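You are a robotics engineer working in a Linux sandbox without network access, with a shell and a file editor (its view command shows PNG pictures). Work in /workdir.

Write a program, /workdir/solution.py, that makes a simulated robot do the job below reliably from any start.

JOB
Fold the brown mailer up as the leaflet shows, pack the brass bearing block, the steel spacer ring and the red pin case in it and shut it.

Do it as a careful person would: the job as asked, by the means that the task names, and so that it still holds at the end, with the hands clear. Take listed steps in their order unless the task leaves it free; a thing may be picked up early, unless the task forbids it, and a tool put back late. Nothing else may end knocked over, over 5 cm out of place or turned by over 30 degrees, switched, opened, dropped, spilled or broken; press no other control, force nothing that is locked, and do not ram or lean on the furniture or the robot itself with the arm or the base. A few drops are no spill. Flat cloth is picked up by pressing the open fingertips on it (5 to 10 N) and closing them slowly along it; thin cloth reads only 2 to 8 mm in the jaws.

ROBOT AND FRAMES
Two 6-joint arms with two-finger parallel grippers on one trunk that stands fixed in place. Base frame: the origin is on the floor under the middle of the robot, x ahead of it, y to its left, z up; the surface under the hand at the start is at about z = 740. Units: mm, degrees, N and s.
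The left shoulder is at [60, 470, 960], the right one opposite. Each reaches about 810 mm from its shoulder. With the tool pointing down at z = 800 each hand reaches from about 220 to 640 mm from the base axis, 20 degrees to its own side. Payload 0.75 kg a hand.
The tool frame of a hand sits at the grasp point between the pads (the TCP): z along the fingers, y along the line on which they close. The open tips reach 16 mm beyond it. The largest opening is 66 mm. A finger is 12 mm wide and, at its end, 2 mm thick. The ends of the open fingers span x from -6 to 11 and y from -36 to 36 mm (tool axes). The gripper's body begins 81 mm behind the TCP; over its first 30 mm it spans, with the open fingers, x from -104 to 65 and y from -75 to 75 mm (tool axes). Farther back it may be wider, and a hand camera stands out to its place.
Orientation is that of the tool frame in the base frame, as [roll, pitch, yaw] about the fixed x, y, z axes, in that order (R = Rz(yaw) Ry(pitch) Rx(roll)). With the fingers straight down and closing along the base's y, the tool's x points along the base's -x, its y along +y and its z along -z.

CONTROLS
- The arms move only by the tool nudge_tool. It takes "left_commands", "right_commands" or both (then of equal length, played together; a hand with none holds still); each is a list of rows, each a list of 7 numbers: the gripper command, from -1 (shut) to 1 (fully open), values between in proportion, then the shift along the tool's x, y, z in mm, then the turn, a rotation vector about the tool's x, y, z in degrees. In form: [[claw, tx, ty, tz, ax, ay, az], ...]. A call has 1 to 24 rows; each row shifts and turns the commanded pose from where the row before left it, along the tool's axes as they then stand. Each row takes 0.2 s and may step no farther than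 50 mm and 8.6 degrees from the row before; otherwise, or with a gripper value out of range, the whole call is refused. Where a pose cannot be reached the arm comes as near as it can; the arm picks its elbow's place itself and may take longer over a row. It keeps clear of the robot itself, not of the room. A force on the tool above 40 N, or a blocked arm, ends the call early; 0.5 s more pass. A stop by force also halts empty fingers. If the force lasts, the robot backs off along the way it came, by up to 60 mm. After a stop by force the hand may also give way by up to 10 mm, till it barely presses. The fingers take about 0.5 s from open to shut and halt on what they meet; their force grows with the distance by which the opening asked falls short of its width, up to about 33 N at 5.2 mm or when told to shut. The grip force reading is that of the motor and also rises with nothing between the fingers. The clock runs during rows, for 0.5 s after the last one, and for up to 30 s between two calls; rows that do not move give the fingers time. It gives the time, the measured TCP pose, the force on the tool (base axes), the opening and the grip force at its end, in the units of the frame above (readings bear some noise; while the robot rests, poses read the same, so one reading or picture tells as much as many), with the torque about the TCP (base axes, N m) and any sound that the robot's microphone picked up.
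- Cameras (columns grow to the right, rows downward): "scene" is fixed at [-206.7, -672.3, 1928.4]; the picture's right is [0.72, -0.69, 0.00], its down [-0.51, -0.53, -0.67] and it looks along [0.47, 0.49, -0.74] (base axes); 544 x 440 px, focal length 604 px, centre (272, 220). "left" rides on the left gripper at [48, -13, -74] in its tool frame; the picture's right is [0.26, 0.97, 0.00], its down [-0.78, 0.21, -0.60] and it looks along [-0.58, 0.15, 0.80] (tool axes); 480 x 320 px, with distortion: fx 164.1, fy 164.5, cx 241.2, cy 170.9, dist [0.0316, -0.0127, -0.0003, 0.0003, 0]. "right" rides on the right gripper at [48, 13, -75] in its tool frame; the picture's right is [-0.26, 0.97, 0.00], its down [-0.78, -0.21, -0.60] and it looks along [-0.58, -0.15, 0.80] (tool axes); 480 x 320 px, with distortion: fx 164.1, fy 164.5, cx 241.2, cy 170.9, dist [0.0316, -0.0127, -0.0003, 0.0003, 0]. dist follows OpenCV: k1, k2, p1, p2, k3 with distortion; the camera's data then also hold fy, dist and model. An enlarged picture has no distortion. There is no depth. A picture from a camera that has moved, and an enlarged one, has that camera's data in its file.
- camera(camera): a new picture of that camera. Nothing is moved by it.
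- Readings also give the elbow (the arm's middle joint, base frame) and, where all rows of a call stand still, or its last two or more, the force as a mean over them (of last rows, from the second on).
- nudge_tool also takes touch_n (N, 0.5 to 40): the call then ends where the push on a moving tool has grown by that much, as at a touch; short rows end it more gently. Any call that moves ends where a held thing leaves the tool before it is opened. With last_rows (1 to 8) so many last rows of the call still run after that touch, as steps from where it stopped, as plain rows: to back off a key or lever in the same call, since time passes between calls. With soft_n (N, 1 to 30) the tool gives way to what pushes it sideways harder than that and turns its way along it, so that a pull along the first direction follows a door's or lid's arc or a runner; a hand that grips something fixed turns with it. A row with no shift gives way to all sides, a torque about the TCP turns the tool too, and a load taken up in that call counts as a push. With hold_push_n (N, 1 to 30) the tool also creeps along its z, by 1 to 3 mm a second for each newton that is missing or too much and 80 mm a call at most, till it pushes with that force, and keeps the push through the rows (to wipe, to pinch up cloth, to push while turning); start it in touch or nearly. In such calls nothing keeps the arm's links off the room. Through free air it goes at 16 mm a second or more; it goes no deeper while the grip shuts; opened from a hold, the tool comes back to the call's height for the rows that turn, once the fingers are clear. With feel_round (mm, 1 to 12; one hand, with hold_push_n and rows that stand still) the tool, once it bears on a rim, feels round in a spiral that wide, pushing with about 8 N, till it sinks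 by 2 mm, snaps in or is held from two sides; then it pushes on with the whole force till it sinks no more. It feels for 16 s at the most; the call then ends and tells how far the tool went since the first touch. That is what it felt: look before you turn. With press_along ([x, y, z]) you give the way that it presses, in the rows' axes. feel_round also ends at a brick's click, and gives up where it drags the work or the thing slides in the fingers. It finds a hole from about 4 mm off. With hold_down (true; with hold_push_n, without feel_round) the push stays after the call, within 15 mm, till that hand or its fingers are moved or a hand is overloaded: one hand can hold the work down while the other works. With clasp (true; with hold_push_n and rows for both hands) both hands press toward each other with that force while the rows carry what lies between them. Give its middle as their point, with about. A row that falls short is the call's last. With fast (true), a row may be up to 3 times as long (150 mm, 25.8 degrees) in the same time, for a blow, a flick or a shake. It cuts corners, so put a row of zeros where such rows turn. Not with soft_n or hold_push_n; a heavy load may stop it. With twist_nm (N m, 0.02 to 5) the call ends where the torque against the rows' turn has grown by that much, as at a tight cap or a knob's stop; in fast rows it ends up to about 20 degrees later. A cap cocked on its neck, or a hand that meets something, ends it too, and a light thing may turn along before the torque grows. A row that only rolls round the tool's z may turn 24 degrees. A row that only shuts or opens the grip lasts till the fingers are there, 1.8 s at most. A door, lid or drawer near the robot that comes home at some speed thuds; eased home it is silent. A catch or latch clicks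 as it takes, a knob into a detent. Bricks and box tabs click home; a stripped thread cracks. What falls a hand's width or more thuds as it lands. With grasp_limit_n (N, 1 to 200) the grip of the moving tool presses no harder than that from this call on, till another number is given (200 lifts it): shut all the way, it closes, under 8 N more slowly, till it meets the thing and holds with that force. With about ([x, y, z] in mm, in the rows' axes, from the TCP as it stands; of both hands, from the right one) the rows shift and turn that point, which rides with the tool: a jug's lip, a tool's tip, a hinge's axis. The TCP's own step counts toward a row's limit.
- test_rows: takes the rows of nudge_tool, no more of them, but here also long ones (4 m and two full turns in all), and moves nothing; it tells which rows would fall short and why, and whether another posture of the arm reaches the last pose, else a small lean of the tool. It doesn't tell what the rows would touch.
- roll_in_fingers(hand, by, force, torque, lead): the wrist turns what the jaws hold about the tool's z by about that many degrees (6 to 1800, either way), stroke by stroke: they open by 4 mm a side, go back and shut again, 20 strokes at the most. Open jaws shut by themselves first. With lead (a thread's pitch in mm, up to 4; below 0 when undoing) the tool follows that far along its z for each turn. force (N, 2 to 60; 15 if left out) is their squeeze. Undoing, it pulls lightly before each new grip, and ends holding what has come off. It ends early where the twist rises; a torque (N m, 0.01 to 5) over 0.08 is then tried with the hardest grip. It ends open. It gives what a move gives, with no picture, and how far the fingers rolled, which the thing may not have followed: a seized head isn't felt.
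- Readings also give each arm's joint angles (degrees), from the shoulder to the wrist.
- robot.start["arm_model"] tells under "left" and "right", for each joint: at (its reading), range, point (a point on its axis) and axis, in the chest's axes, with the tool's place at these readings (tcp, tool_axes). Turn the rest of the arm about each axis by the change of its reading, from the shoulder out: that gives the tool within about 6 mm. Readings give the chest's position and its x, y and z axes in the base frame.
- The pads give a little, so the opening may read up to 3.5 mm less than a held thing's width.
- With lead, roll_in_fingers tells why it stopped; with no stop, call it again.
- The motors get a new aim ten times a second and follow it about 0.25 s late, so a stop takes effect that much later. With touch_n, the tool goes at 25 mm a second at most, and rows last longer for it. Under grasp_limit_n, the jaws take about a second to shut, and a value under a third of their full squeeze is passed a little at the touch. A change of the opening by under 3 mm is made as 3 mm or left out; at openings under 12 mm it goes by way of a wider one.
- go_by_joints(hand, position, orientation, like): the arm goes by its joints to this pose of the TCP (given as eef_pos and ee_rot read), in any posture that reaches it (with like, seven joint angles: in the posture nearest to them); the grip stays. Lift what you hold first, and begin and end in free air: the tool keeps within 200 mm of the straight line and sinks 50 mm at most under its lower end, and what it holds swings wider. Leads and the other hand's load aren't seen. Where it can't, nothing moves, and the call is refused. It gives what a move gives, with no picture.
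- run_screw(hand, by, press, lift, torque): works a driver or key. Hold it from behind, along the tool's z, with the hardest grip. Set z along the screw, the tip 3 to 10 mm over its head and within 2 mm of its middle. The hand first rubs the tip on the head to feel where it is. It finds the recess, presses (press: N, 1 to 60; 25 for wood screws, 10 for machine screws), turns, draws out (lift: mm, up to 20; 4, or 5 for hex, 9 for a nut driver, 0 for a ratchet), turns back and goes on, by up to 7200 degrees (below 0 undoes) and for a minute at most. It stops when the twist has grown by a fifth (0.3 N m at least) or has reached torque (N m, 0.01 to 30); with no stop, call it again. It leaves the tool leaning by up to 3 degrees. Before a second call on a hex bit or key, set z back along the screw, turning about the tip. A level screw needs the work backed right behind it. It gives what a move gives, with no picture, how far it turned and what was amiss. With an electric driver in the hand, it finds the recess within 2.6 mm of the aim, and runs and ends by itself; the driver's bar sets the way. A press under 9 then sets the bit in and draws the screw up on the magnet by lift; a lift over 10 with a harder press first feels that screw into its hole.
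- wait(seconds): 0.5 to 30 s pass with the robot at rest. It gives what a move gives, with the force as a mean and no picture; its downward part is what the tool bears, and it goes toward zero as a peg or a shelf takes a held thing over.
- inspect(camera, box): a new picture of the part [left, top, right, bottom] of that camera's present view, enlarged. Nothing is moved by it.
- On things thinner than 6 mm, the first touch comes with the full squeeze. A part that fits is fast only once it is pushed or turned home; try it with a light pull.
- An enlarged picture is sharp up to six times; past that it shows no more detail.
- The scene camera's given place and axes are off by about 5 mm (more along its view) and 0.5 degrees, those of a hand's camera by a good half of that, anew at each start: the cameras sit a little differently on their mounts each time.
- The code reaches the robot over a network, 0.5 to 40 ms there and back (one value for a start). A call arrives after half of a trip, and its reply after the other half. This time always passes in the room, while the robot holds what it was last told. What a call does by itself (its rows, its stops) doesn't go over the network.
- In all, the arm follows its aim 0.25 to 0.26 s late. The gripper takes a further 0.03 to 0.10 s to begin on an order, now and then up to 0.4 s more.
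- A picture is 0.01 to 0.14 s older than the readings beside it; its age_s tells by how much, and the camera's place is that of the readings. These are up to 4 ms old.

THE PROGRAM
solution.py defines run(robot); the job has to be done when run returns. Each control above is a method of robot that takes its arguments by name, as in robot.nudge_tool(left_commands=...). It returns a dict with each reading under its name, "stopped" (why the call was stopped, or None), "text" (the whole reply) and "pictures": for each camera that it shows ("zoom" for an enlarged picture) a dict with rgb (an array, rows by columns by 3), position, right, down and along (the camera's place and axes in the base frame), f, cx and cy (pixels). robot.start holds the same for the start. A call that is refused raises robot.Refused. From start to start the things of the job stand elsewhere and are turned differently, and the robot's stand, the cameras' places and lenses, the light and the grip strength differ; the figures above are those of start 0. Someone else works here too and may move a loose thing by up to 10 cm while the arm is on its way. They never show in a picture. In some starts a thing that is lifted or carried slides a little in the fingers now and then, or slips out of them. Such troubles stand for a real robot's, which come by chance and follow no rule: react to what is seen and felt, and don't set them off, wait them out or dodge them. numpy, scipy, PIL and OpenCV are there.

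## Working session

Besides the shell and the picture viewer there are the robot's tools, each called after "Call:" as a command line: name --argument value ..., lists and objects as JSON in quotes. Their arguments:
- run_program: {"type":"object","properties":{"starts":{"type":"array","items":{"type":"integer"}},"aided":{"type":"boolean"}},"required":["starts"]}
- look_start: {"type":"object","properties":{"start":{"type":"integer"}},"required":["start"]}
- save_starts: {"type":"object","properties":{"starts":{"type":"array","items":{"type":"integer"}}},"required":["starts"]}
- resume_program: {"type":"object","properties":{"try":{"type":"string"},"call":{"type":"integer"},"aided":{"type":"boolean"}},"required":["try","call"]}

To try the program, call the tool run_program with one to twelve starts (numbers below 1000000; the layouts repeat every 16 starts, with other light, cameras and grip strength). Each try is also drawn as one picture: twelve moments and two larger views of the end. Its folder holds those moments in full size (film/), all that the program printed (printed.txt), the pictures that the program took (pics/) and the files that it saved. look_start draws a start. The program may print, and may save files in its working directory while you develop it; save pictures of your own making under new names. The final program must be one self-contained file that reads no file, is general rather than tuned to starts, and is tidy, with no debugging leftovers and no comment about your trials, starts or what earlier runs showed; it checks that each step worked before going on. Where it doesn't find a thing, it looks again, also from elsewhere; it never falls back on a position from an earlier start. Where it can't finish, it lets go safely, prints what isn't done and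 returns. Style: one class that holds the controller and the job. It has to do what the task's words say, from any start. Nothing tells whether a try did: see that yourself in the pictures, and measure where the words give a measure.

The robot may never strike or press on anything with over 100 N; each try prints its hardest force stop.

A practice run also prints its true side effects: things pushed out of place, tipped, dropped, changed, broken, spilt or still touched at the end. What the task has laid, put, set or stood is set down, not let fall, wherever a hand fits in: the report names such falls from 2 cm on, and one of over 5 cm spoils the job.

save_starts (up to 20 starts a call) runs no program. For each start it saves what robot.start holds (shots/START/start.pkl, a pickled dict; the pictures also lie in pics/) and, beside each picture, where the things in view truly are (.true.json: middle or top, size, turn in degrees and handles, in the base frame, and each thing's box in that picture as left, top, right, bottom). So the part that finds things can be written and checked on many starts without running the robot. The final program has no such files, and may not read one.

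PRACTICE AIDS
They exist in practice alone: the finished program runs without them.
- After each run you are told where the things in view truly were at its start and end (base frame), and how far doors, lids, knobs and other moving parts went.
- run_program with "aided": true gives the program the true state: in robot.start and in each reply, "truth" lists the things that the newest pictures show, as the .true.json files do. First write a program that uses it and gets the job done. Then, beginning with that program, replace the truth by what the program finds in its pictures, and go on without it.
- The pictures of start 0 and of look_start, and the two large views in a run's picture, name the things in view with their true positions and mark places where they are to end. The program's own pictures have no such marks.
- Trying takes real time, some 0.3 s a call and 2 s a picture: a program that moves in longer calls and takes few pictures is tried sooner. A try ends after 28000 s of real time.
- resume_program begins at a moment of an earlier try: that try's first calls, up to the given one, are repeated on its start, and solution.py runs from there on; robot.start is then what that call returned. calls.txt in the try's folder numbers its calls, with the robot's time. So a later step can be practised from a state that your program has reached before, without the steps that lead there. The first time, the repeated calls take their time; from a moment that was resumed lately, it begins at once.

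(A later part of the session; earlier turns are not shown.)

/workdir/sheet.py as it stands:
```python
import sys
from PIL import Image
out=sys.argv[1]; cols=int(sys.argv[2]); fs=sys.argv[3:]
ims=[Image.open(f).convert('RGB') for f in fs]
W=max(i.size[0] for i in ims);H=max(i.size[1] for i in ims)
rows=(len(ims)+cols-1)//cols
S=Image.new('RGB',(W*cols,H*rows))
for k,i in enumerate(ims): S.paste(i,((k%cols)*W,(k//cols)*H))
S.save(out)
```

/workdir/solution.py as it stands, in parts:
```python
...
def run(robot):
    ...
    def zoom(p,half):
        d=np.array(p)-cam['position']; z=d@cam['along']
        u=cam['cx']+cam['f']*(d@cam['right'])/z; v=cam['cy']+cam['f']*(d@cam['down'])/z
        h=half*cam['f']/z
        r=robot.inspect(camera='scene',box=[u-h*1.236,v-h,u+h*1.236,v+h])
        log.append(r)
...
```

View /workdir/pics/a.png

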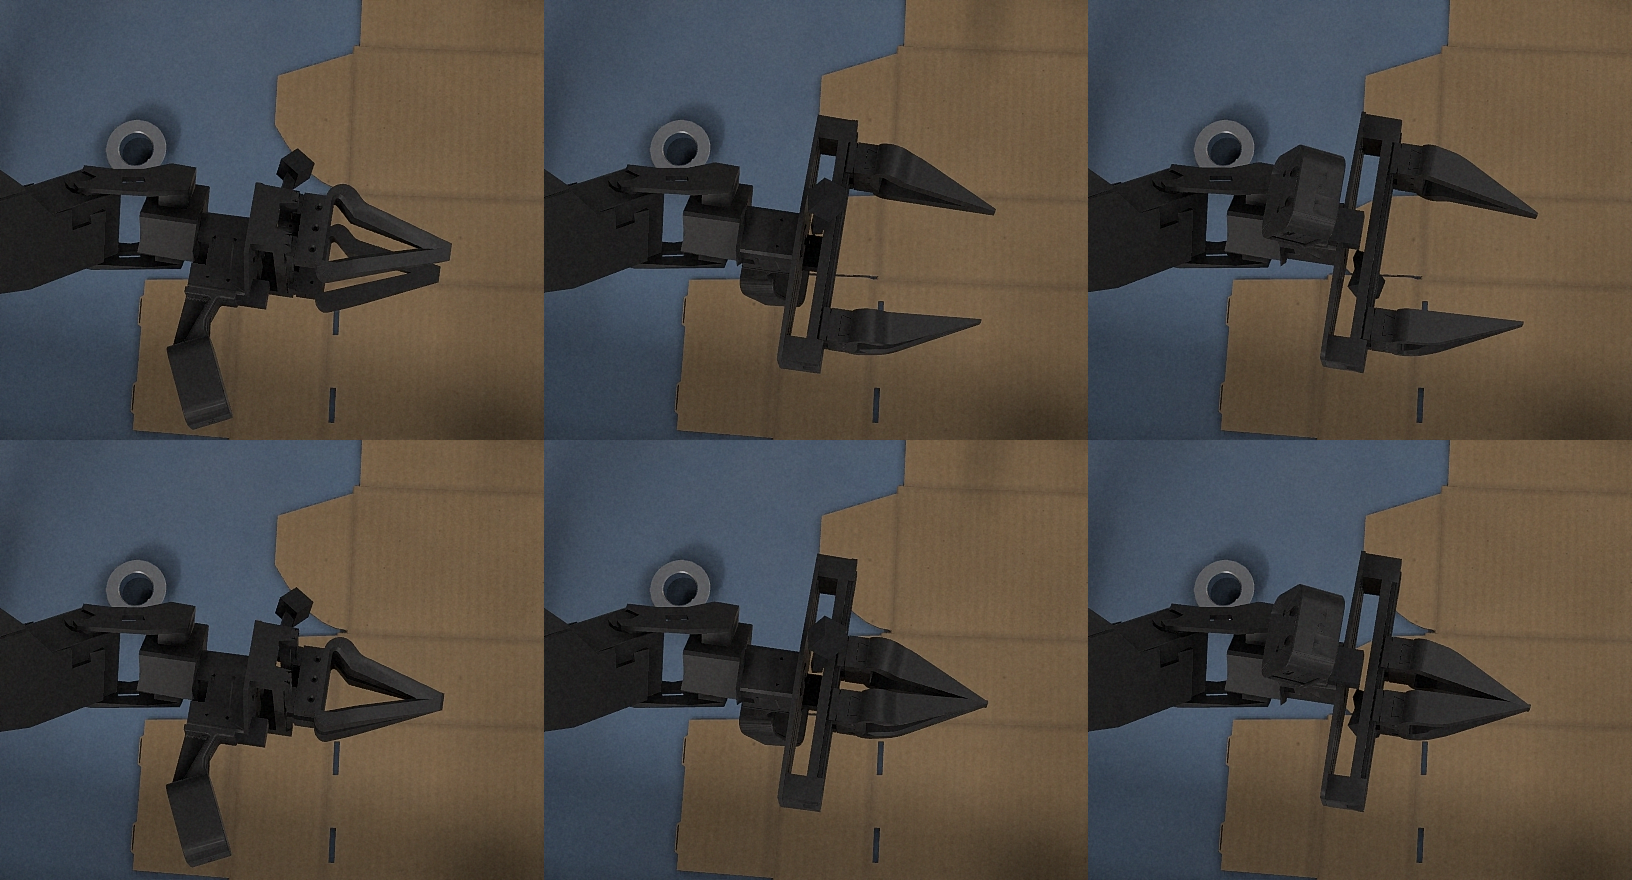

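View /workdir/pics/b.png

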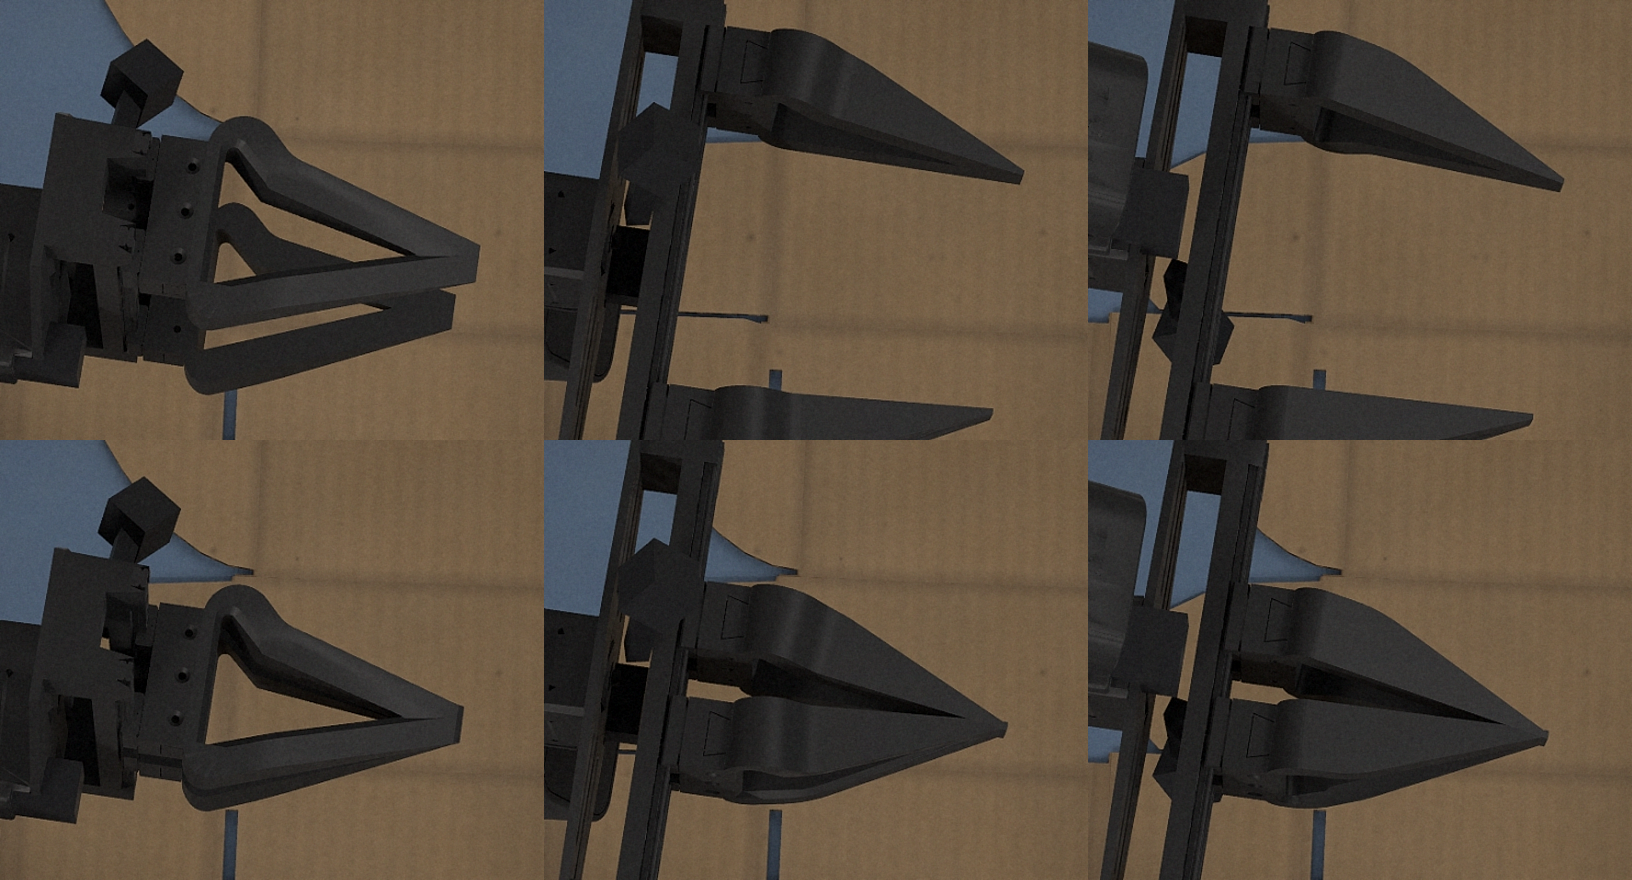

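```bash
cd /workdir && cat > rect.py <<'E'
import numpy as np, cv2, json
from PIL import Image
def load(path):
    c=json.load(open(path.replace('.png','.json'))); c={k:(np.array(v) if isinstance(v,list) else v) for k,v in c.items()}
    c['rgb']=np.array(Image.open(path).convert('RGB')); return c
def proj(c,P):
    d=np.asarray(P,float)-c['position']; z=d@c['along']; x=d@c['right']/z; y=d@c['down']/z
    if c.get('dist') is not None:
        k1,k2,p1,p2,k3=c['dist']; r2=x*x+y*y; g=1+k1*r2+k2*r2*r2+k3*r2**3
        x,y=x*g+2*p1*x*y+p2*(r2+2*x*x), y*g+p1*(r2+2*y*y)+2*p2*x*y
    return np.stack([c['cx']+c['f']*x, c['cy']+c.get('fy',c['f'])*y],-1)
def rectify(c,O,U,V,ur,vr,s,grid=10,gain=1.0):
    us=np.arange(ur[0],ur[1],1/s); vs=np.arange(vr[0],vr[1],1/s)
    P=np.array(O)+us[None,:,None]*np.array(U)+vs[:,None,None]*np.array(V)
    uv=proj(c,P).astype(np.float32)-0.5
    im=cv2.remap(c['rgb'],uv[...,0],uv[...,1],cv2.INTER_CUBIC)
    im=np.clip(im*gain,0,255).astype(np.uint8)
    if grid: im=drawgrid(im,ur,vr,s,grid)
    return im
def drawgrid(im,ur,vr,s,grid):
    ov=im.copy()
    for u in np.arange(np.ceil(ur[0]/grid)*grid,ur[1],grid):
        x=int(round((u-ur[0])*s)); cv2.line(ov,(x,0),(x,im.shape[0]),(255,255,0) if u%50==0 else (0,255,255),1)
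    for v in np.arange(np.ceil(vr[0]/grid)*grid,vr[1],grid):
        y=int(round((v-vr[0])*s)); cv2.line(ov,(0,y),(im.shape[1],y),(255,255,0) if v%50==0 else (0,255,255),1)
    im=cv2.addWeighted(ov,0.3,im,0.7,0)
    for u in np.arange(np.ceil(ur[0]/50)*50,ur[1],50): cv2.putText(im,str(int(u)),(int((u-ur[0])*s)+2,12),0,0.45,(255,255,255),1)
    for v in np.arange(np.ceil(vr[0]/50)*50,vr[1],50): cv2.putText(im,str(int(v)),(2,int((v-vr[0])*s)-2),0,0.45,(255,255,255),1)
    return im
E
cat > t.py <<'E'
from rect import *
import pickle
from scipy.spatial.transform import Rotation as Rot
log=pickle.load(open('runs/004_start3/log.pkl','rb'))
ims=[]
for k,ax in ((3,0),(4,1),(1,1)):
    r=log[3*k]; c=log[3*k+1]['pictures']['zoom']
    R=Rot.from_euler('xyz',r['left_ee_rot'],degrees=True).as_matrix()
    ims.append(rectify(c,r['left_eef_pos'],R[:,2],R[:,ax],(-230,35),(-120,90) if ax==0 else (-90,90),3,gain=2.2))
Image.fromarray(np.vstack(ims)).save('pics/a.png')
E
python3 t.py
```

```text
(no output)
```

View /workdir/pics/a.png

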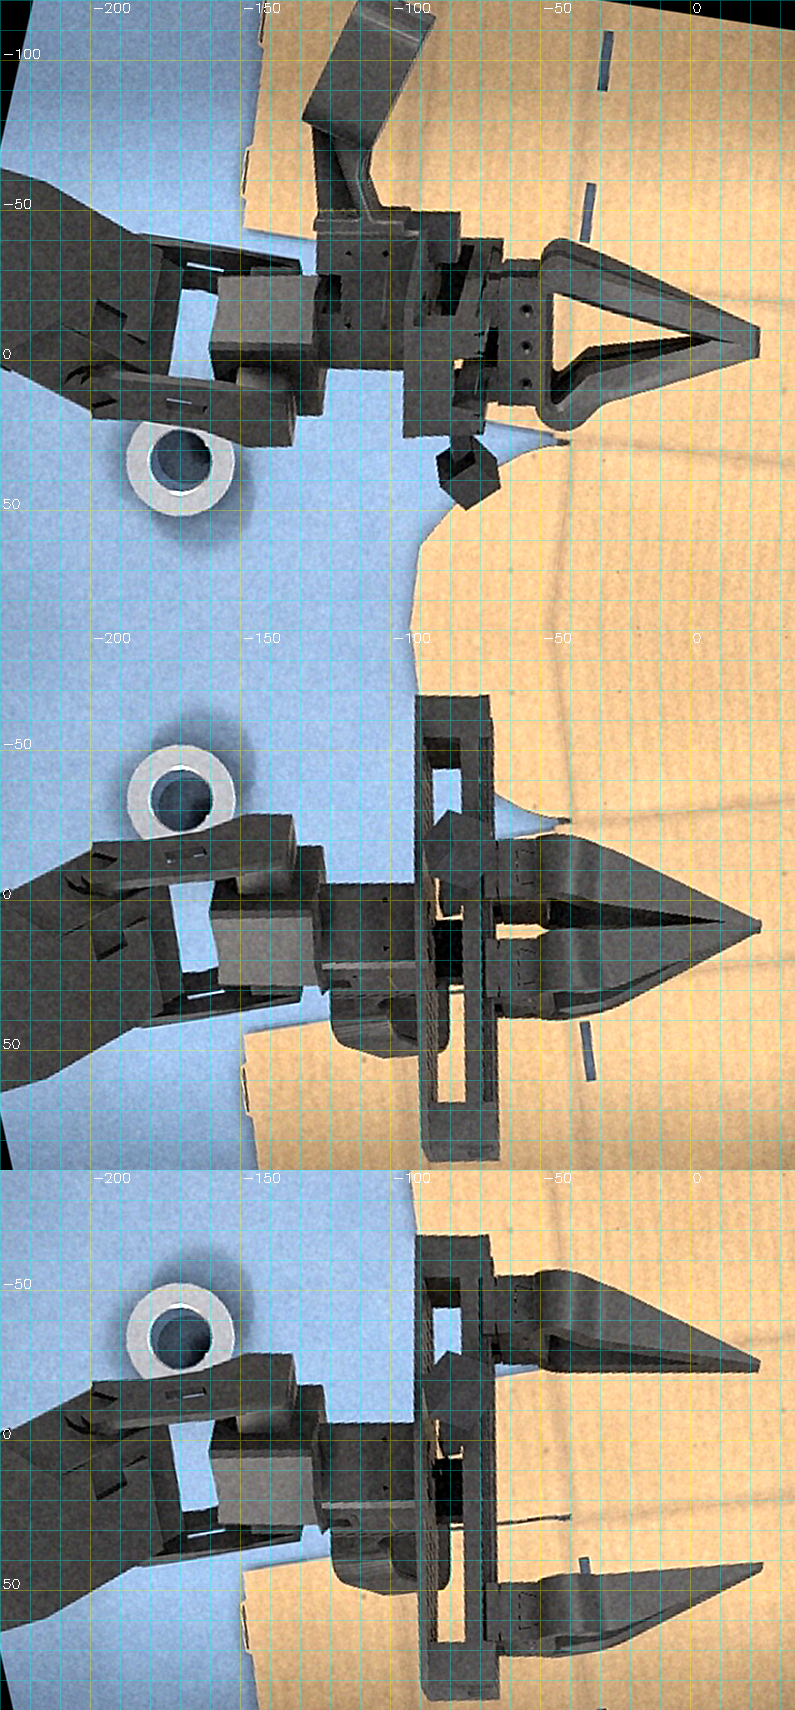

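```bash
cd /workdir && cat > t.py <<'E'
from rect import *
import glob
fs=sorted(glob.glob('runs/003_start3/pics/*zoom.png'))[-4:]
a=np.arctan2(156+290,278-326)-np.pi/2
X=np.array([np.cos(a),np.sin(a),0]);Y=np.array([-np.sin(a),np.cos(a),0])
ims=[rectify(load(f),[302,-67,742.5],Y,X,(-280,280),(-160,360),2.8,grid=0,gain=1.8) for f in fs]
im=np.max(ims,0)
Image.fromarray(drawgrid(im,(-280,280),(-160,360),2.8,10)).save('pics/a.png')
E
python3 t.py
```

```text
(no output)
```

View /workdir/pics/a.png

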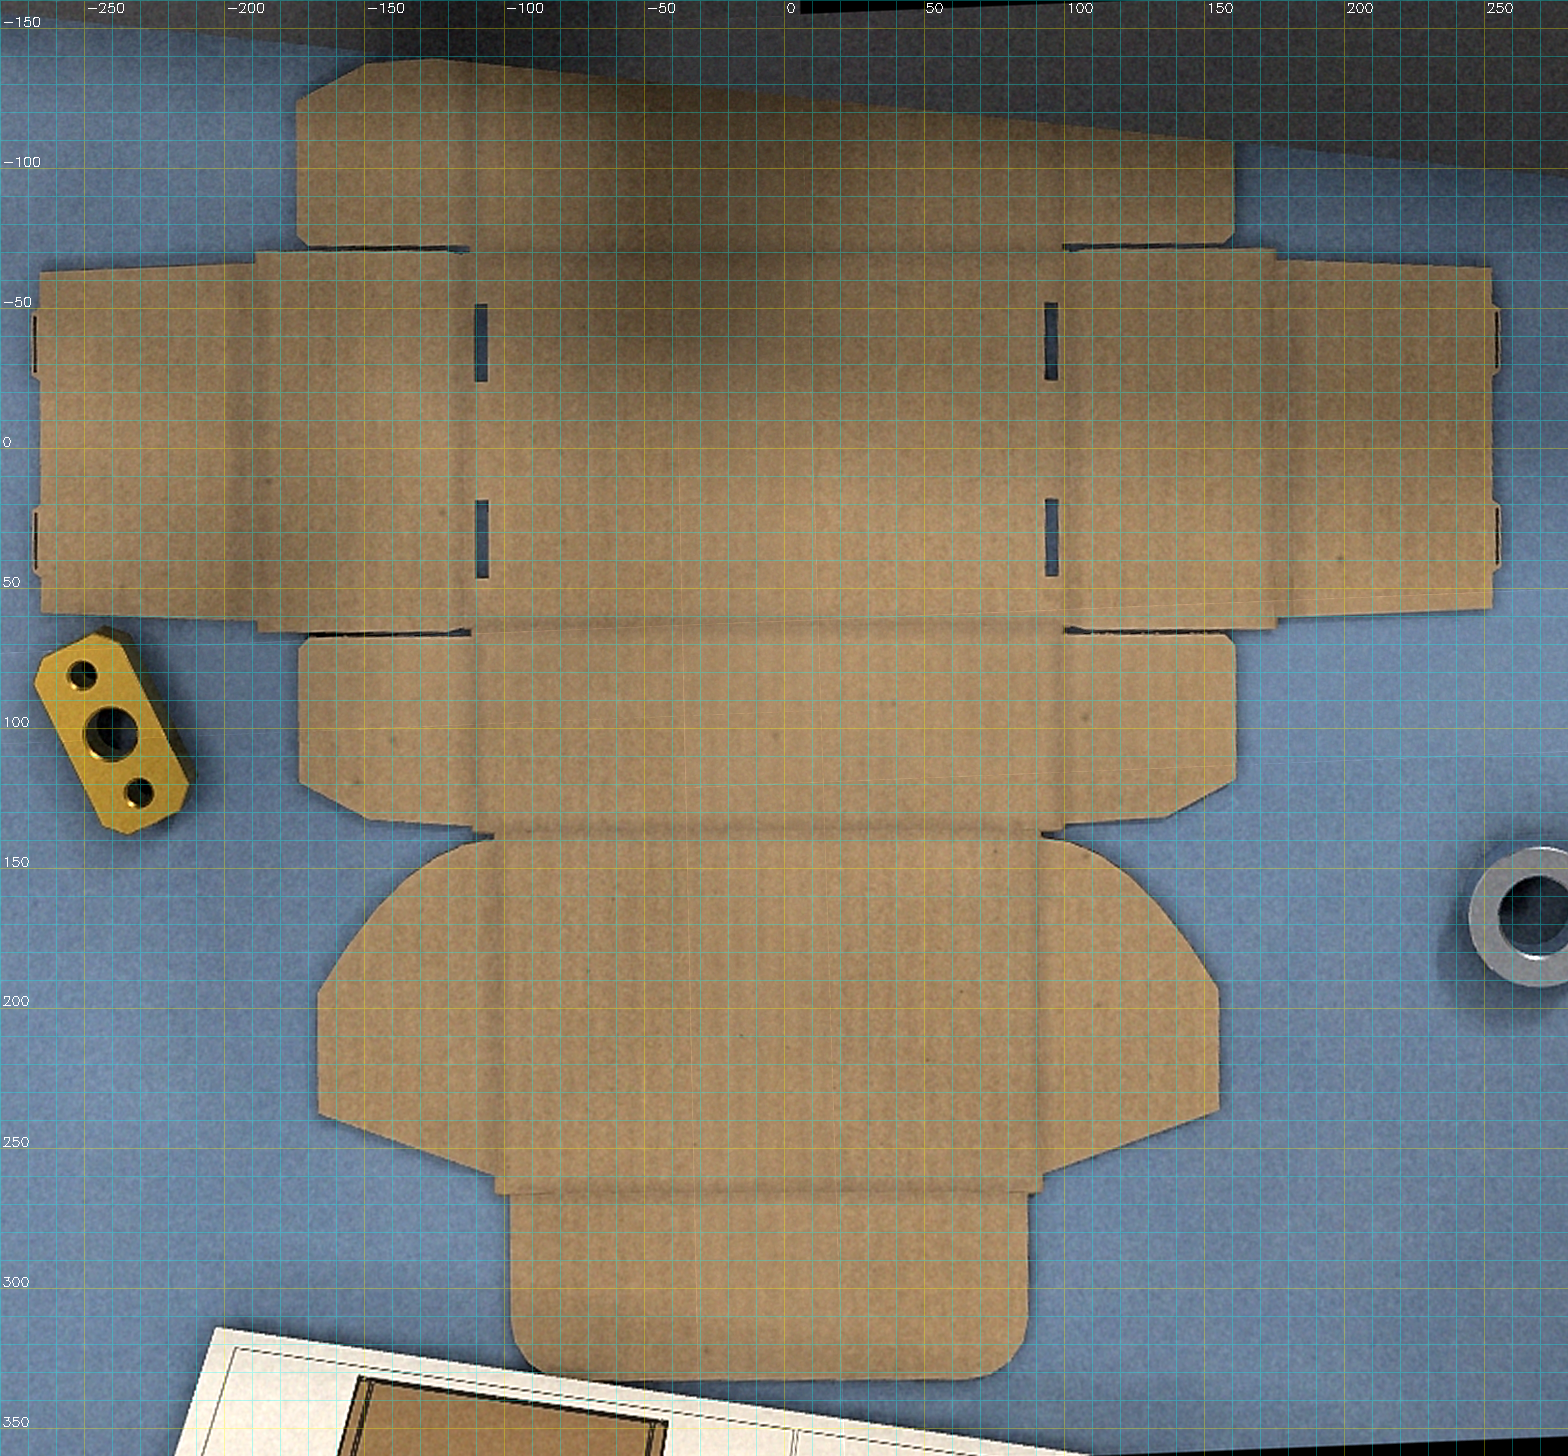

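```bash
cd /workdir
cat > t.py <<'E'
from rect import *
import pickle
# platform edge: scan columns for dark->lit transition
A=[];b=[]
for s in [1,2,3,4,5,6,7,8,9,10,13,14,15]:
    c=load(f'shots/{s}/pics/000_scene.png')
    xs=np.arange(100,260,0.5)
    out=[]
    for y in (-330,-250,250,330):
        uv=proj(c,np.c_[xs,np.full_like(xs,y),np.full_like(xs,740)]).astype(np.float32)-.5
        v=cv2.remap(c['rgb'],uv[None,:,0],uv[None,:,1],cv2.INTER_LINEAR)[0].astype(float)
        sat=np.abs(v[:,2]-v[:,0]); k=np.argmax(sat>0.5*np.median(sat[-30:]))
        out.append(xs[k])
    print(s,c['position'],out)
    xe=np.median(out); t=(xe-c['position'][0])/(c['position'][2]-740)
    A.append([1,t]);b.append(xe)
print(np.linalg.lstsq(np.array(A),np.array(b),rcond=None))
E
python3 t.py; python3 -c "
import os
os.environ['MUJOCO_GL']='osmesa'
import mujoco
m=mujoco.MjModel.from_xml_string('<mujoco><worldbody><geom size=\"1\"/></worldbody></mujoco>')
r=mujoco.Renderer(m);print('ok')" 2>&1 | tail -1;  MUJOCO_GL=egl python3 -c "
import mujoco
m=mujoco.MjModel.from_xml_string('<mujoco><worldbody><geom size=\"1\"/></worldbody></mujoco>')
r=mujoco.Renderer(m);print('ok')" 2>&1 | tail -1
```

```text
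1 [ 249.4    7.2 1763.3] [np.float64(100.0), np.float64(105.0), np.float64(185.5), np.float64(185.5)]
2 [  42.4    9.7 2130.5] [np.float64(185.0), np.float64(185.0), np.float64(186.0), np.float64(186.0)]
3 [ 162.4  -32.6 1828.1] [np.float64(179.5), np.float64(177.5), np.float64(178.0), np.float64(177.0)]
4 [   6.4  -18.6 1761.3] [np.float64(113.0), np.float64(107.0), np.float64(204.5), np.float64(103.5)]
5 [ 219.7    2.2 1793.8] [np.float64(172.0), np.float64(168.0), np.float64(172.0), np.float64(171.5)]
6 [ 108.2    4.8 1762.8] [np.float64(194.5), np.float64(192.5), np.float64(187.0), np.float64(100.0)]
7 [   8.9  135.8 2164.5] [np.float64(187.5), np.float64(191.0), np.float64(187.0), np.float64(187.0)]
8 [-113.5 -116.4 2084.9] [np.float64(120.5), np.float64(191.0), np.float64(191.0), np.float64(191.5)]
9 [ 125.5   20.6 1807.1] [np.float64(169.5), np.float64(172.5), np.float64(180.0), np.float64(177.5)]
10 [ 229.   115.3 1800.3] [np.float64(100.0), np.float64(100.0), np.float64(183.5), np.float64(182.0)]
13 [ 205.3   54.2 1800.7] [np.float64(153.5), np.float64(100.0), np.float64(163.5), np.float64(159.0)]
14 [ 123.9 -156.9 1732. ] [np.float64(190.5), np.float64(190.0), np.float64(188.0), np.float64(188.0)]
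15 [  44.3  193.6 1727.1] [np.float64(186.5), np.float64(188.5), np.float64(187.5), np.float64(188.0)]
(array([163.86286837, 122.15353135]), array([5691.70677929]), np.int32(2), array([3.60982801, 0.33548466]))
AttributeError: 'NoneType' object has no attribute 'glGetError'
AttributeError: 'NoneType' object has no attribute 'eglQueryString'
```

```bash
cd /workdir && mkdir -p dev && cat > dev/base.py <<'E'
import numpy as np, pickle, cv2
from scipy.spatial.transform import Rotation as Rot
np.set_printoptions(precision=1,suppress=True,linewidth=200)
TIP=np.array([2.5,0,16.])
def unit(v):
    v=np.array(v,float); return v/np.linalg.norm(v)
def mk(R,p):
    T=np.eye(4); T[:3,:3]=R; T[:3,3]=p; return T
def rz(a): return Rot.from_euler('z',a,degrees=True).as_matrix()
def sd(a): return np.sin(np.radians(a))
def cd(a): return np.cos(np.radians(a))
def axes(z,y=None,x=None):
    z=unit(z)
    if y is not None:
        y=unit(np.array(y,float)-z*np.dot(y,z)); x=np.cross(y,z)
    else:
        x=unit(np.array(x,float)-z*np.dot(x,z)); y=np.cross(z,x)
    return np.c_[x,y,z]
def between(A,B,mm,deg):
    rv=Rot.from_matrix(A[:3,:3].T@B[:3,:3]).as_rotvec()
    return max(np.linalg.norm(B[:3,3]-A[:3,3])/mm,np.degrees(np.linalg.norm(rv))/deg)
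def lerp(A,B,t):
    rv=Rot.from_matrix(A[:3,:3].T@B[:3,:3]).as_rotvec()
    return mk(A[:3,:3]@Rot.from_rotvec(rv*t).as_matrix(),A[:3,3]+(B[:3,3]-A[:3,3])*t)
SHORT={'front wall':'F','back wall':'B','lid':'lid','tuck flap':'tuck'}
for s in ('left','right'):
    for n,k in (('outer wall','O'),('wall top','T'),('inner wall','I'),('front ear','fe'),('back ear','be'),('lid wing','w')): SHORT[s+' '+n]=s[0]+k
ORDER='F B lid tuck lfe lbe lO lT lI lw rfe rbe rO rT rI rw'.split()
class Bot:
    def __init__(s,robot,state=None):
        s.robot=robot; s.r=robot.start; s.log=[]; s.n=0
        s.cmd={h:s.meas(h) for h in ('left','right')}; s.g={h:s.r[h+'_grip_width']/33-1 for h in ('left','right')}
        for h in s.g: s.g[h]=float(np.clip(s.g[h],-1,1))
        s.box=None; s.ang={}; s.cam=robot.start.get('pictures',{}).get('scene')
        s.note(s.r)
    def meas(s,h): return mk(Rot.from_euler('xyz',s.r[h+'_ee_rot'],degrees=True).as_matrix(),s.r[h+'_eef_pos'])
    def note(s,r):
        if 'left_eef_pos' in r: s.r=r
        if r.get('truth'):
            s.ang={}
            for t in r['truth']:
                n=t['name']
                if n=='brown mailer': s.mt=t
                elif n.startswith('brown mailer ') and 'now' in t: s.ang[SHORT[n[13:]]]=t['now']
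        if r.get('stopped'): print('STOPPED',r['stopped'])
        s.log.append({k:v for k,v in r.items() if k!='pictures'}|{'cmd':{h:s.cmd[h].copy() for h in s.cmd}})
        return r
    def truebox(s):
        s.box=mk(rz(s.mt['yaw']+90),s.mt['centre'][:2]+[740.]); return s.box
    def pose(s,p,z,y=None,x=None,off=(0,0,0)):
        R=axes(z,y,x); return s.box@mk(R,np.array(p,float)-R@(TIP+off))
    def tip(s,h,off=(0,0,0),T=None):
        T=s.meas(h) if T is None else T
        return (np.linalg.inv(s.box)@T@np.r_[TIP+off,1])[:3]
    def jump(s,h,T):
        s.cmd[h]=T.copy(); s.n+=1
        return s.note(s.robot.go_by_joints(hand=h,position=T[:3,3].tolist(),orientation=Rot.from_matrix(T[:3,:3]).as_euler('xyz',degrees=True).tolist()))
    def go(s,left=None,right=None,gl=None,gr=None,mm=25,deg=7,hold=0,**kw):
        ways={h:(w if isinstance(w,list) else [w]) for h,w in (('left',left),('right',right)) if w is not None}
        if gl is not None: s.g['left']=gl; ways.setdefault('left',None)
        if gr is not None: s.g['right']=gr; ways.setdefault('right',None)
        N=max([len(w) for w in ways.values() if w] or [1])
        for h in ways:
            if ways[h] is None: ways[h]=[s.cmd[h]]*N
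            ways[h]=[s.cmd[h]]+ways[h]+[ways[h][-1]]*(N-len(ways[h]))
        pts={h:[] for h in ways}
        for k in range(N):
            n=max(1,int(np.ceil(max(between(w[k],w[k+1],mm,deg) for w in ways.values())-1e-6)))
            for h,w in ways.items(): pts[h]+=[lerp(w[k],w[k+1],(i+1)/n) for i in range(n)]
        for h in pts: pts[h]+=[pts[h][-1]]*hold
        M=len(next(iter(pts.values())))
        for a in range(0,M,24):
            args={}
            for h in pts:
                rows=[]
                for T in pts[h][a:a+24]:
                    D=np.linalg.inv(s.cmd[h])@T; s.cmd[h]=T
                    rows.append([s.g[h]]+D[:3,3].tolist()+Rot.from_matrix(D[:3,:3]).as_rotvec(degrees=True).tolist())
                args[h+'_commands']=rows
            s.n+=1
            r=s.note(s.robot.nudge_tool(**args,**kw))
            if r['stopped']:
                print(r['text'][:0])
                for h in pts: s.cmd[h]=s.meas(h)
                break
        return r
    def shift(s,h,d):
        T=s.cmd[h].copy(); T[:3,3]+=s.box[:3,:3]@np.array(d,float); return T
    def show(s,tag,hands=('left','right'),off=(0,0,0)):
        o=f'{s.n:3d} {tag:8s}'
        for h in hands:
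            o+=f" {h[0]}:tip{s.tip(h,off)} e{s.tip(h,off)-s.tip(h,off,s.cmd[h])} f{np.round(s.box[:3,:3].T@s.r[h+'_contact_force']).astype(int)}"
        m=s.mt; c=(np.linalg.inv(s.box)@np.r_[m['centre'],1])[:3]
        o+=f" box{np.round(c).astype(int)} y{m['yaw']:.0f} t{m['tilt']:.0f} "+' '.join(f'{k}{s.ang[k]:.0f}' for k in ORDER if k in s.ang and abs(s.ang[k])>.5)
        print(o)
    def scene(s):
        s.n+=1; r=s.note(s.robot.camera(camera='scene')); s.cam=r['pictures']['scene']; return r
    def zoom(s,p,half):
        cam=s.cam; d=(s.box@np.r_[p,1])[:3]-cam['position']; z=d@cam['along']
        u=cam['cx']+cam['f']*(d@cam['right'])/z; v=cam['cy']+cam['f']*(d@cam['down'])/z
        h=half*cam['f']/z; s.n+=1
        return s.note(s.robot.inspect(camera='scene',box=[u-h*1.236,v-h,u+h*1.236,v+h]))
    def save(s): pickle.dump(s.log,open('log.pkl','wb'))
E
cat > dev/e1.py <<'E'
def run(robot):
    b=Bot(robot); b.truebox()
    b.jump('left',b.pose([0,285,80],[0,-cd(40),-sd(40)],x=[-1,0,0],off=(0,0,0)))
    zr=[0,sd(25),-cd(25)]
    b.jump('right',b.pose([0,-20,60],zr,x=[-1,0,0]))
    b.scene()
    b.go(gr=-1,hold=3); b.show('above')
    for z in (20,10,5,0,-5,-10):
        b.go(right=b.pose([0,-20,z],zr,x=[-1,0,0])); b.show(f'r{z}',['right'])
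    z=[0,-cd(40),-sd(40)]
    R=axes(z,x=[-1,0,0]); sgn=-np.sign(R[2,1]); off=(0,34*sgn,0)
    P=lambda y,h: b.pose([0,y,h],z,x=[-1,0,0],off=off)
    for h in (20,10,5,0,-3):
        b.go(left=P(275,h)); b.show(f'l{h}',['left'],off)
    for y in (265,260,256,252,248):
        b.go(left=P(y,-3)); b.show(f'y{y}',['left'],off)
    robot.camera(camera='left'); b.scene()
    for y,h in ((248,2),(248,6),(248,12),(247,20),(240,25),(230,25),(215,25)):
        b.go(left=P(y,h)); b.show(f'y{y},{h}',['left'],off)
    robot.camera(camera='left'); b.zoom([0,180,0],150)
    b.save()
E
cat dev/base.py dev/e1.py > solution.py
```

```text
(no output)
```

Call:
run_program --starts '[14]' --aided true

```text
start 14: the program ran to its end; ended at 26 s after 31 calls; force stops 6, the hardest at 58 N; side effects: none; picture: runs/005_start14/film.png
truly, at the start (base frame, mm): brown mailer middle [320.0, -9.0, 741.0], turned -92.0 degrees; brass bearing block middle [547.0, -320.0, 748.0], turned 101.0 degrees; brown mailer inside top [324.0, -9.0, 743.0], turned -92.0 degrees; steel spacer ring middle [512.0, 187.0, 748.0], turned -93.0 degrees; red pin case middle [531.0, 311.0, 749.0], turned 82.0 degrees; brown mailer left inner wall middle [327.0, 215.0, 741.0], turned to 0.0 degrees (shut 90.0, open 0.0); brown mailer left wall top middle [326.0, 176.0, 741.0], turned to 0.0 degrees (shut 90.0, open 0.0); brown mailer left outer wall middle [325.0, 136.0, 741.0], turned to 0.0 degrees (shut 90.0, open 0.0); brown mailer left back ear middle [426.0, 123.0, 741.0], turned to 0.0 degrees (shut 90.0, open 0.0); brown mailer left front ear middle [223.0, 129.0, 741.0], turned to -0.0 degrees (shut 90.0, open 0.0); brown mailer left lid wing middle [529.0, 109.0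, 741.0], turned to 0.0 degrees (shut 90.0, open 0.0); brown mailer right outer wall middle [316.0, -154.0, 741.0], turned to -0.0 degrees (shut 90.0, open 0.0); brown mailer right wall top middle [315.0, -194.0, 741.0], turned to 0.0 degrees (shut 90.0, open 0.0); brown mailer right back ear middle [418.0, -147.0, 741.0], turned to 0.0 degrees (shut 90.0, open 0.0); brown mailer back wall middle [423.0, -12.0, 741.0], turned to -0.0 degrees (shut 90.0, open 0.0); brown mailer right inner wall middle [314.0, -233.0, 741.0], turned to 0.0 degrees (shut 90.0, open 0.0)
truly, at the end (base frame, mm): brown mailer middle [324.0, -10.0, 741.0], turned -91.0 degrees; brass bearing block middle [547.0, -320.0, 748.0], turned 101.0 degrees; brown mailer inside top [328.0, -10.0, 743.0], turned -91.0 degrees; steel spacer ring middle [512.0, 187.0, 748.0], turned -93.0 degrees; red pin case middle [531.0, 311.0, 749.0], turned 82.0 degrees; brown mailer left inner wall middle [329.0, 214.0, 742.0], turned to 0.0 degrees (shut 90.0, open 0.0); brown mailer left wall top middle [328.0, 175.0, 742.0], turned to -0.0 degrees (shut 90.0, open 0.0); brown mailer left outer wall middle [327.0, 135.0, 742.0], turned to 0.0 degrees (shut 90.0, open 0.0); brown mailer front wall middle [221.0, -8.0, 742.0], turned to 0.1 degrees (shut 90.0, open 0.0); brown mailer back wall middle [427.0, -12.0, 741.0], turned to -0.0 degrees (shut 90.0, open 0.0); brown mailer right outer wall middle [321.0, -155.0, 742.0], turned to 0.0 degrees (shut 90.0, open 0.0); brown mailer left front ear middle [225.0, 127.0, 742.0], turned to 0.0 degrees (shut 90.0, open 0.0); brown mailer left back ear middle [429.0, 123.0, 742.0], turned to 0.1 degrees (shut 90.0, open 0.0); brown mailer right front ear middle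 [220.0, -143.0, 742.0], turned to 0.0 degrees (shut 90.0, open 0.0); brown mailer right back ear middle [423.0, -147.0, 742.0], turned to 0.0 degrees (shut 90.0, open 0.0); brown mailer right wall top middle [320.0, -195.0, 742.0], turned to -0.0 degrees (shut 90.0, open 0.0)
truly, parts that move: brown mailer left inner wall turns from 90 (shut) to 0 (open) degrees: 0 at the start, 0 to 0.1 on the way, 0 at the end; brown mailer left wall top turns from 90 (shut) to 0 (open) degrees: 0 at the start, 0 to 0.1 on the way, -0 at the end; brown mailer left outer wall turns from 90 (shut) to 0 (open) degrees: 0 at the start, 0 to 0 on the way, 0 at the end; brown mailer left back ear turns from 90 (shut) to 0 (open) degrees: 0 at the start, 0 to 0.1 on the way, 0.1 at the end; brown mailer left front ear turns from 90 (shut) to 0 (open) degrees: -0 at the start, -0 to -0 on the way, 0 at the end; brown mailer left lid wing turns from 90 (shut) to 0 (open) degrees: 0 at the start, 0 to 0 on the way, 0 at the end; brown mailer right outer wall turns from 90 (shut) to 0 (open) degrees: -0 at the start, -0 to -0 on the way, 0 at the end; brown mailer right wall top turns from 90 (shut) to 0 (open) degrees: 0 at the start, 0 to 0 on the way, -0 at the end
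box[3 6 1] y-92 t0 
 11 l20      l:tip[ -6.3 278.2  17.3] e[-6.3  3.2 -2.7] f[-4  2  4] box[4 6 1] y-92 t0 
 12 l10      l:tip[ -5.5 278.    7.8] e[-5.5  3.  -2.2] f[-4  1  5] box[4 6 1] y-92 t0 
 13 l5       l:tip[ -5.2 278.1   2.7] e[-5.2  3.1 -2.3] f[-4  1  6] box[4 6 1] y-92 t0 
 14 l0       l:tip[ -4.7 278.2   1. ] e[-4.7  3.2  1. ] f[-8  6 17] box[4 7 1] y-92 t0 
 15 l-3      l:tip[ -4.6 278.4   0.5] e[-4.6  3.4  3.5] f[-10  12  27] box[4 7 1] y-92 t0 
STOPPED stopped in row 1 (left hand): the force on the tool passed its limit at 45 N (the readings are from after the stop); the commanded pose is now the measured one

 16 y265     l:tip[ -5.  277.9   1.3] e[0. 0. 0.] f[1 1 4] box[4 7 1] y-92 t0 
STOPPED stopped in row 1 (left hand): the force on the tool passed its limit at 47 N (the readings are from after the stop); the commanded pose is now the measured one

 17 y260     l:tip[ -4.9 277.7   1.3] e[0. 0. 0.] f[1 1 2] box[4 7 1] y-92 t0 
STOPPED stopped in row 1 (left hand): the force on the tool passed its limit at 47 N (the readings are from after the stop); the commanded pose is now the measured one

 18 y256     l:tip[ -4.7 277.5   1.5] e[0. 0. 0.] f[0 0 3] box[4 7 1] y-92 t0 
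STOPPED stopped in row 2 (left hand): the force on the tool passed its limit at 46 N (the readings are from after the stop); the commanded pose is now the measured one

 19 y252     l:tip[ -3.5 277.    1.5] e[0. 0. 0.] f[0 1 2] box[4 7 1] y-92 t0 
STOPPED stopped in row 2 (left hand): the force on the tool passed its limit at 58 N (the readings are from after the stop); the commanded pose is now the measured one

 20 y248     l:tip[ -2.2 276.4   1.6] e[0. 0. 0.] f[ 1 -2  0] box[4 7 1] y-92 t0 
STOPPED stopped in row 2 (left hand): the force on the tool passed its limit at 40 N (the readings are from after the stop); the commanded pose is now the measured one

 22 y248,2   l:tip[  3.5 270.    1.7] e[0. 0. 0.] f[ 4 -2 -5] box[4 7 1] y-92 t0 
 23 y248,6   l:tip[ -1.7 259.8   1.7] e[-1.7 11.8 -4.3] f[-1  8 -1] box[4 1 1] y-91 t0 
 24 y248,12  l:tip[ -3.5 253.1   7.3] e[-3.5  5.1 -4.7] f[ 1 -1 -6] box[ 4 -1  1] y-91 t0 
 25 y247,20  l:tip[ -3.  252.5  14.9] e[-3.   5.5 -5.1] f[ 0  1 -5] box[ 4 -1  1] y-91 t0 
 26 y240,25  l:tip[ -6.3 246.2  19.4] e[-6.3  6.2 -5.6] f[-1  1 -6] box[ 4 -1  1] y-91 t0 
 27 y230,25  l:tip[ -5.2 235.4  21.1] e[-5.2  5.4 -3.9] f[-1  2 -3] box[ 4 -1  1] y-91 t0 
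 28 y215,25  l:tip[ -3.9 220.5  23.3] e[-3.9  5.5 -1.7] f[-4  2  0] box[ 4 -1  1] y-91 t0
```

```bash
cd /workdir && cat > last.sh <<'E'
d=$(ls -d runs/* | sort | tail -1); echo $d; cat $d/printed.txt | cut -c1-260
python3 sheet.py pics/a.png ${1:-3} $(ls $d/pics/*.png | grep -v /000_ | tail -${2:-9}) 2>/dev/null
E
bash last.sh
```

```text
runs/005_start14
  4 above    l:tip[ -2.6 284.3  77.8] e[-2.6 -0.7 -2.2] f[2 0 2] r:tip[ -0.8 -23.2  54.7] e[-0.8 -3.2 -5.3] f[ 0 -1  3] box[0 0 1] y-92 t0 
  5 r20      r:tip[ -0.5 -23.   14.9] e[-0.5 -3.  -5.1] f[1 2 3] box[0 0 1] y-92 t0 
  6 r10      r:tip[ -1.3 -23.9   4.7] e[-1.3 -3.9 -5.3] f[0 1 4] box[0 0 1] y-92 t0 
  7 r5       r:tip[  0.3 -24.2   2.6] e[ 0.3 -4.2 -2.4] f[-3 -5  9] box[0 0 1] y-92 t0 
  8 r0       r:tip[  1.3 -22.6   2.7] e[ 1.3 -2.6  2.7] f[ -5 -10  16] box[1 2 1] y-92 t0 
  9 r-5      r:tip[  2.4 -20.4   2.3] e[ 2.4 -0.4  7.3] f[-5 -9 21] box[2 4 1] y-92 t0 
 10 r-10     r:tip[  3.7 -17.9   2.4] e[ 3.7  2.1 12.4] f[ -6 -11  25] box[3 6 1] y-92 t0 
 11 l20      l:tip[ -6.3 278.2  17.3] e[-6.3  3.2 -2.7] f[-4  2  4] box[4 6 1] y-92 t0 
 12 l10      l:tip[ -5.5 278.    7.8] e[-5.5  3.  -2.2] f[-4  1  5] box[4 6 1] y-92 t0 
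 13 l5       l:tip[ -5.2 278.1   2.7] e[-5.2  3.1 -2.3] f[-4  1  6] box[4 6 1] y-92 t0 
 14 l0       l:tip[ -4.7 278.2   1. ] e[-4.7  3.2  1. ] f[-8  6 17] box[4 7 1] y-92 t0 
 15 l-3      l:tip[ -4.6 278.4   0.5] e[-4.6  3.4  3.5] f[-10  12  27] box[4 7 1] y-92 t0 
STOPPED stopped in row 1 (left hand): the force on the tool passed its limit at 45 N (the readings are from after the stop); the commanded pose is now the measured one

 16 y265     l:tip[ -5.  277.9   1.3] e[0. 0. 0.] f[1 1 4] box[4 7 1] y-92 t0 
STOPPED stopped in row 1 (left hand): the force on the tool passed its limit at 47 N (the readings are from after the stop); the commanded pose is now the measured one

 17 y260     l:tip[ -4.9 277.7   1.3] e[0. 0. 0.] f[1 1 2] box[4 7 1] y-92 t0 
STOPPED stopped in row 1 (left hand): the force on the tool passed its limit at 47 N (the readings are from after the stop); the commanded pose is now the measured one

 18 y256     l:tip[ -4.7 277.5   1.5] e[0. 0. 0.] f[0 0 3] box[4 7 1] y-92 t0 
STOPPED stopped in row 2 (left hand): the force on the tool passed its limit at 46 N (the readings are from after the stop); the commanded pose is now the measured one

 19 y252     l:tip[ -3.5 277.    1.5] e[0. 0. 0.] f[0 1 2] box[4 7 1] y-92 t0 
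STOPPED stopped in row 2 (left hand): the force on the tool passed its limit at 58 N (the readings are from after the stop); the commanded pose is now the measured one

 20 y248     l:tip[ -2.2 276.4   1.6] e[0. 0. 0.] f[ 1 -2  0] box[4 7 1] y-92 t0 
STOPPED stopped in row 2 (left hand): the force on the tool passed its limit at 40 N (the readings are from after the stop); the commanded pose is now the measured one

 22 y248,2   l:tip[  3.5 270.    1.7] e[0. 0. 0.] f[ 4 -2 -5] box[4 7 1] y-92 t0 
 23 y248,6   l:tip[ -1.7 259.8   1.7] e[-1.7 11.8 -4.3] f[-1  8 -1] box[4 1 1] y-91 t0 
 24 y248,12  l:tip[ -3.5 253.1   7.3] e[-3.5  5.1 -4.7] f[ 1 -1 -6] box[ 4 -1  1] y-91 t0 
 25 y247,20  l:tip[ -3.  252.5  14.9] e[-3.   5.5 -5.1] f[ 0  1 -5] box[ 4 -1  1] y-91 t0 
 26 y240,25  l:tip[ -6.3 246.2  19.4] e[-6.3  6.2 -5.6] f[-1  1 -6] box[ 4 -1  1] y-91 t0 
 27 y230,25  l:tip[ -5.2 235.4  21.1] e[-5.2  5.4 -3.9] f[-1  2 -3] box[ 4 -1  1] y-91 t0 
 28 y215,25  l:tip[ -3.9 220.5  23.3] e[-3.9  5.5 -1.7] f[-4  2  0] box[ 4 -1  1] y-91 t0 
```

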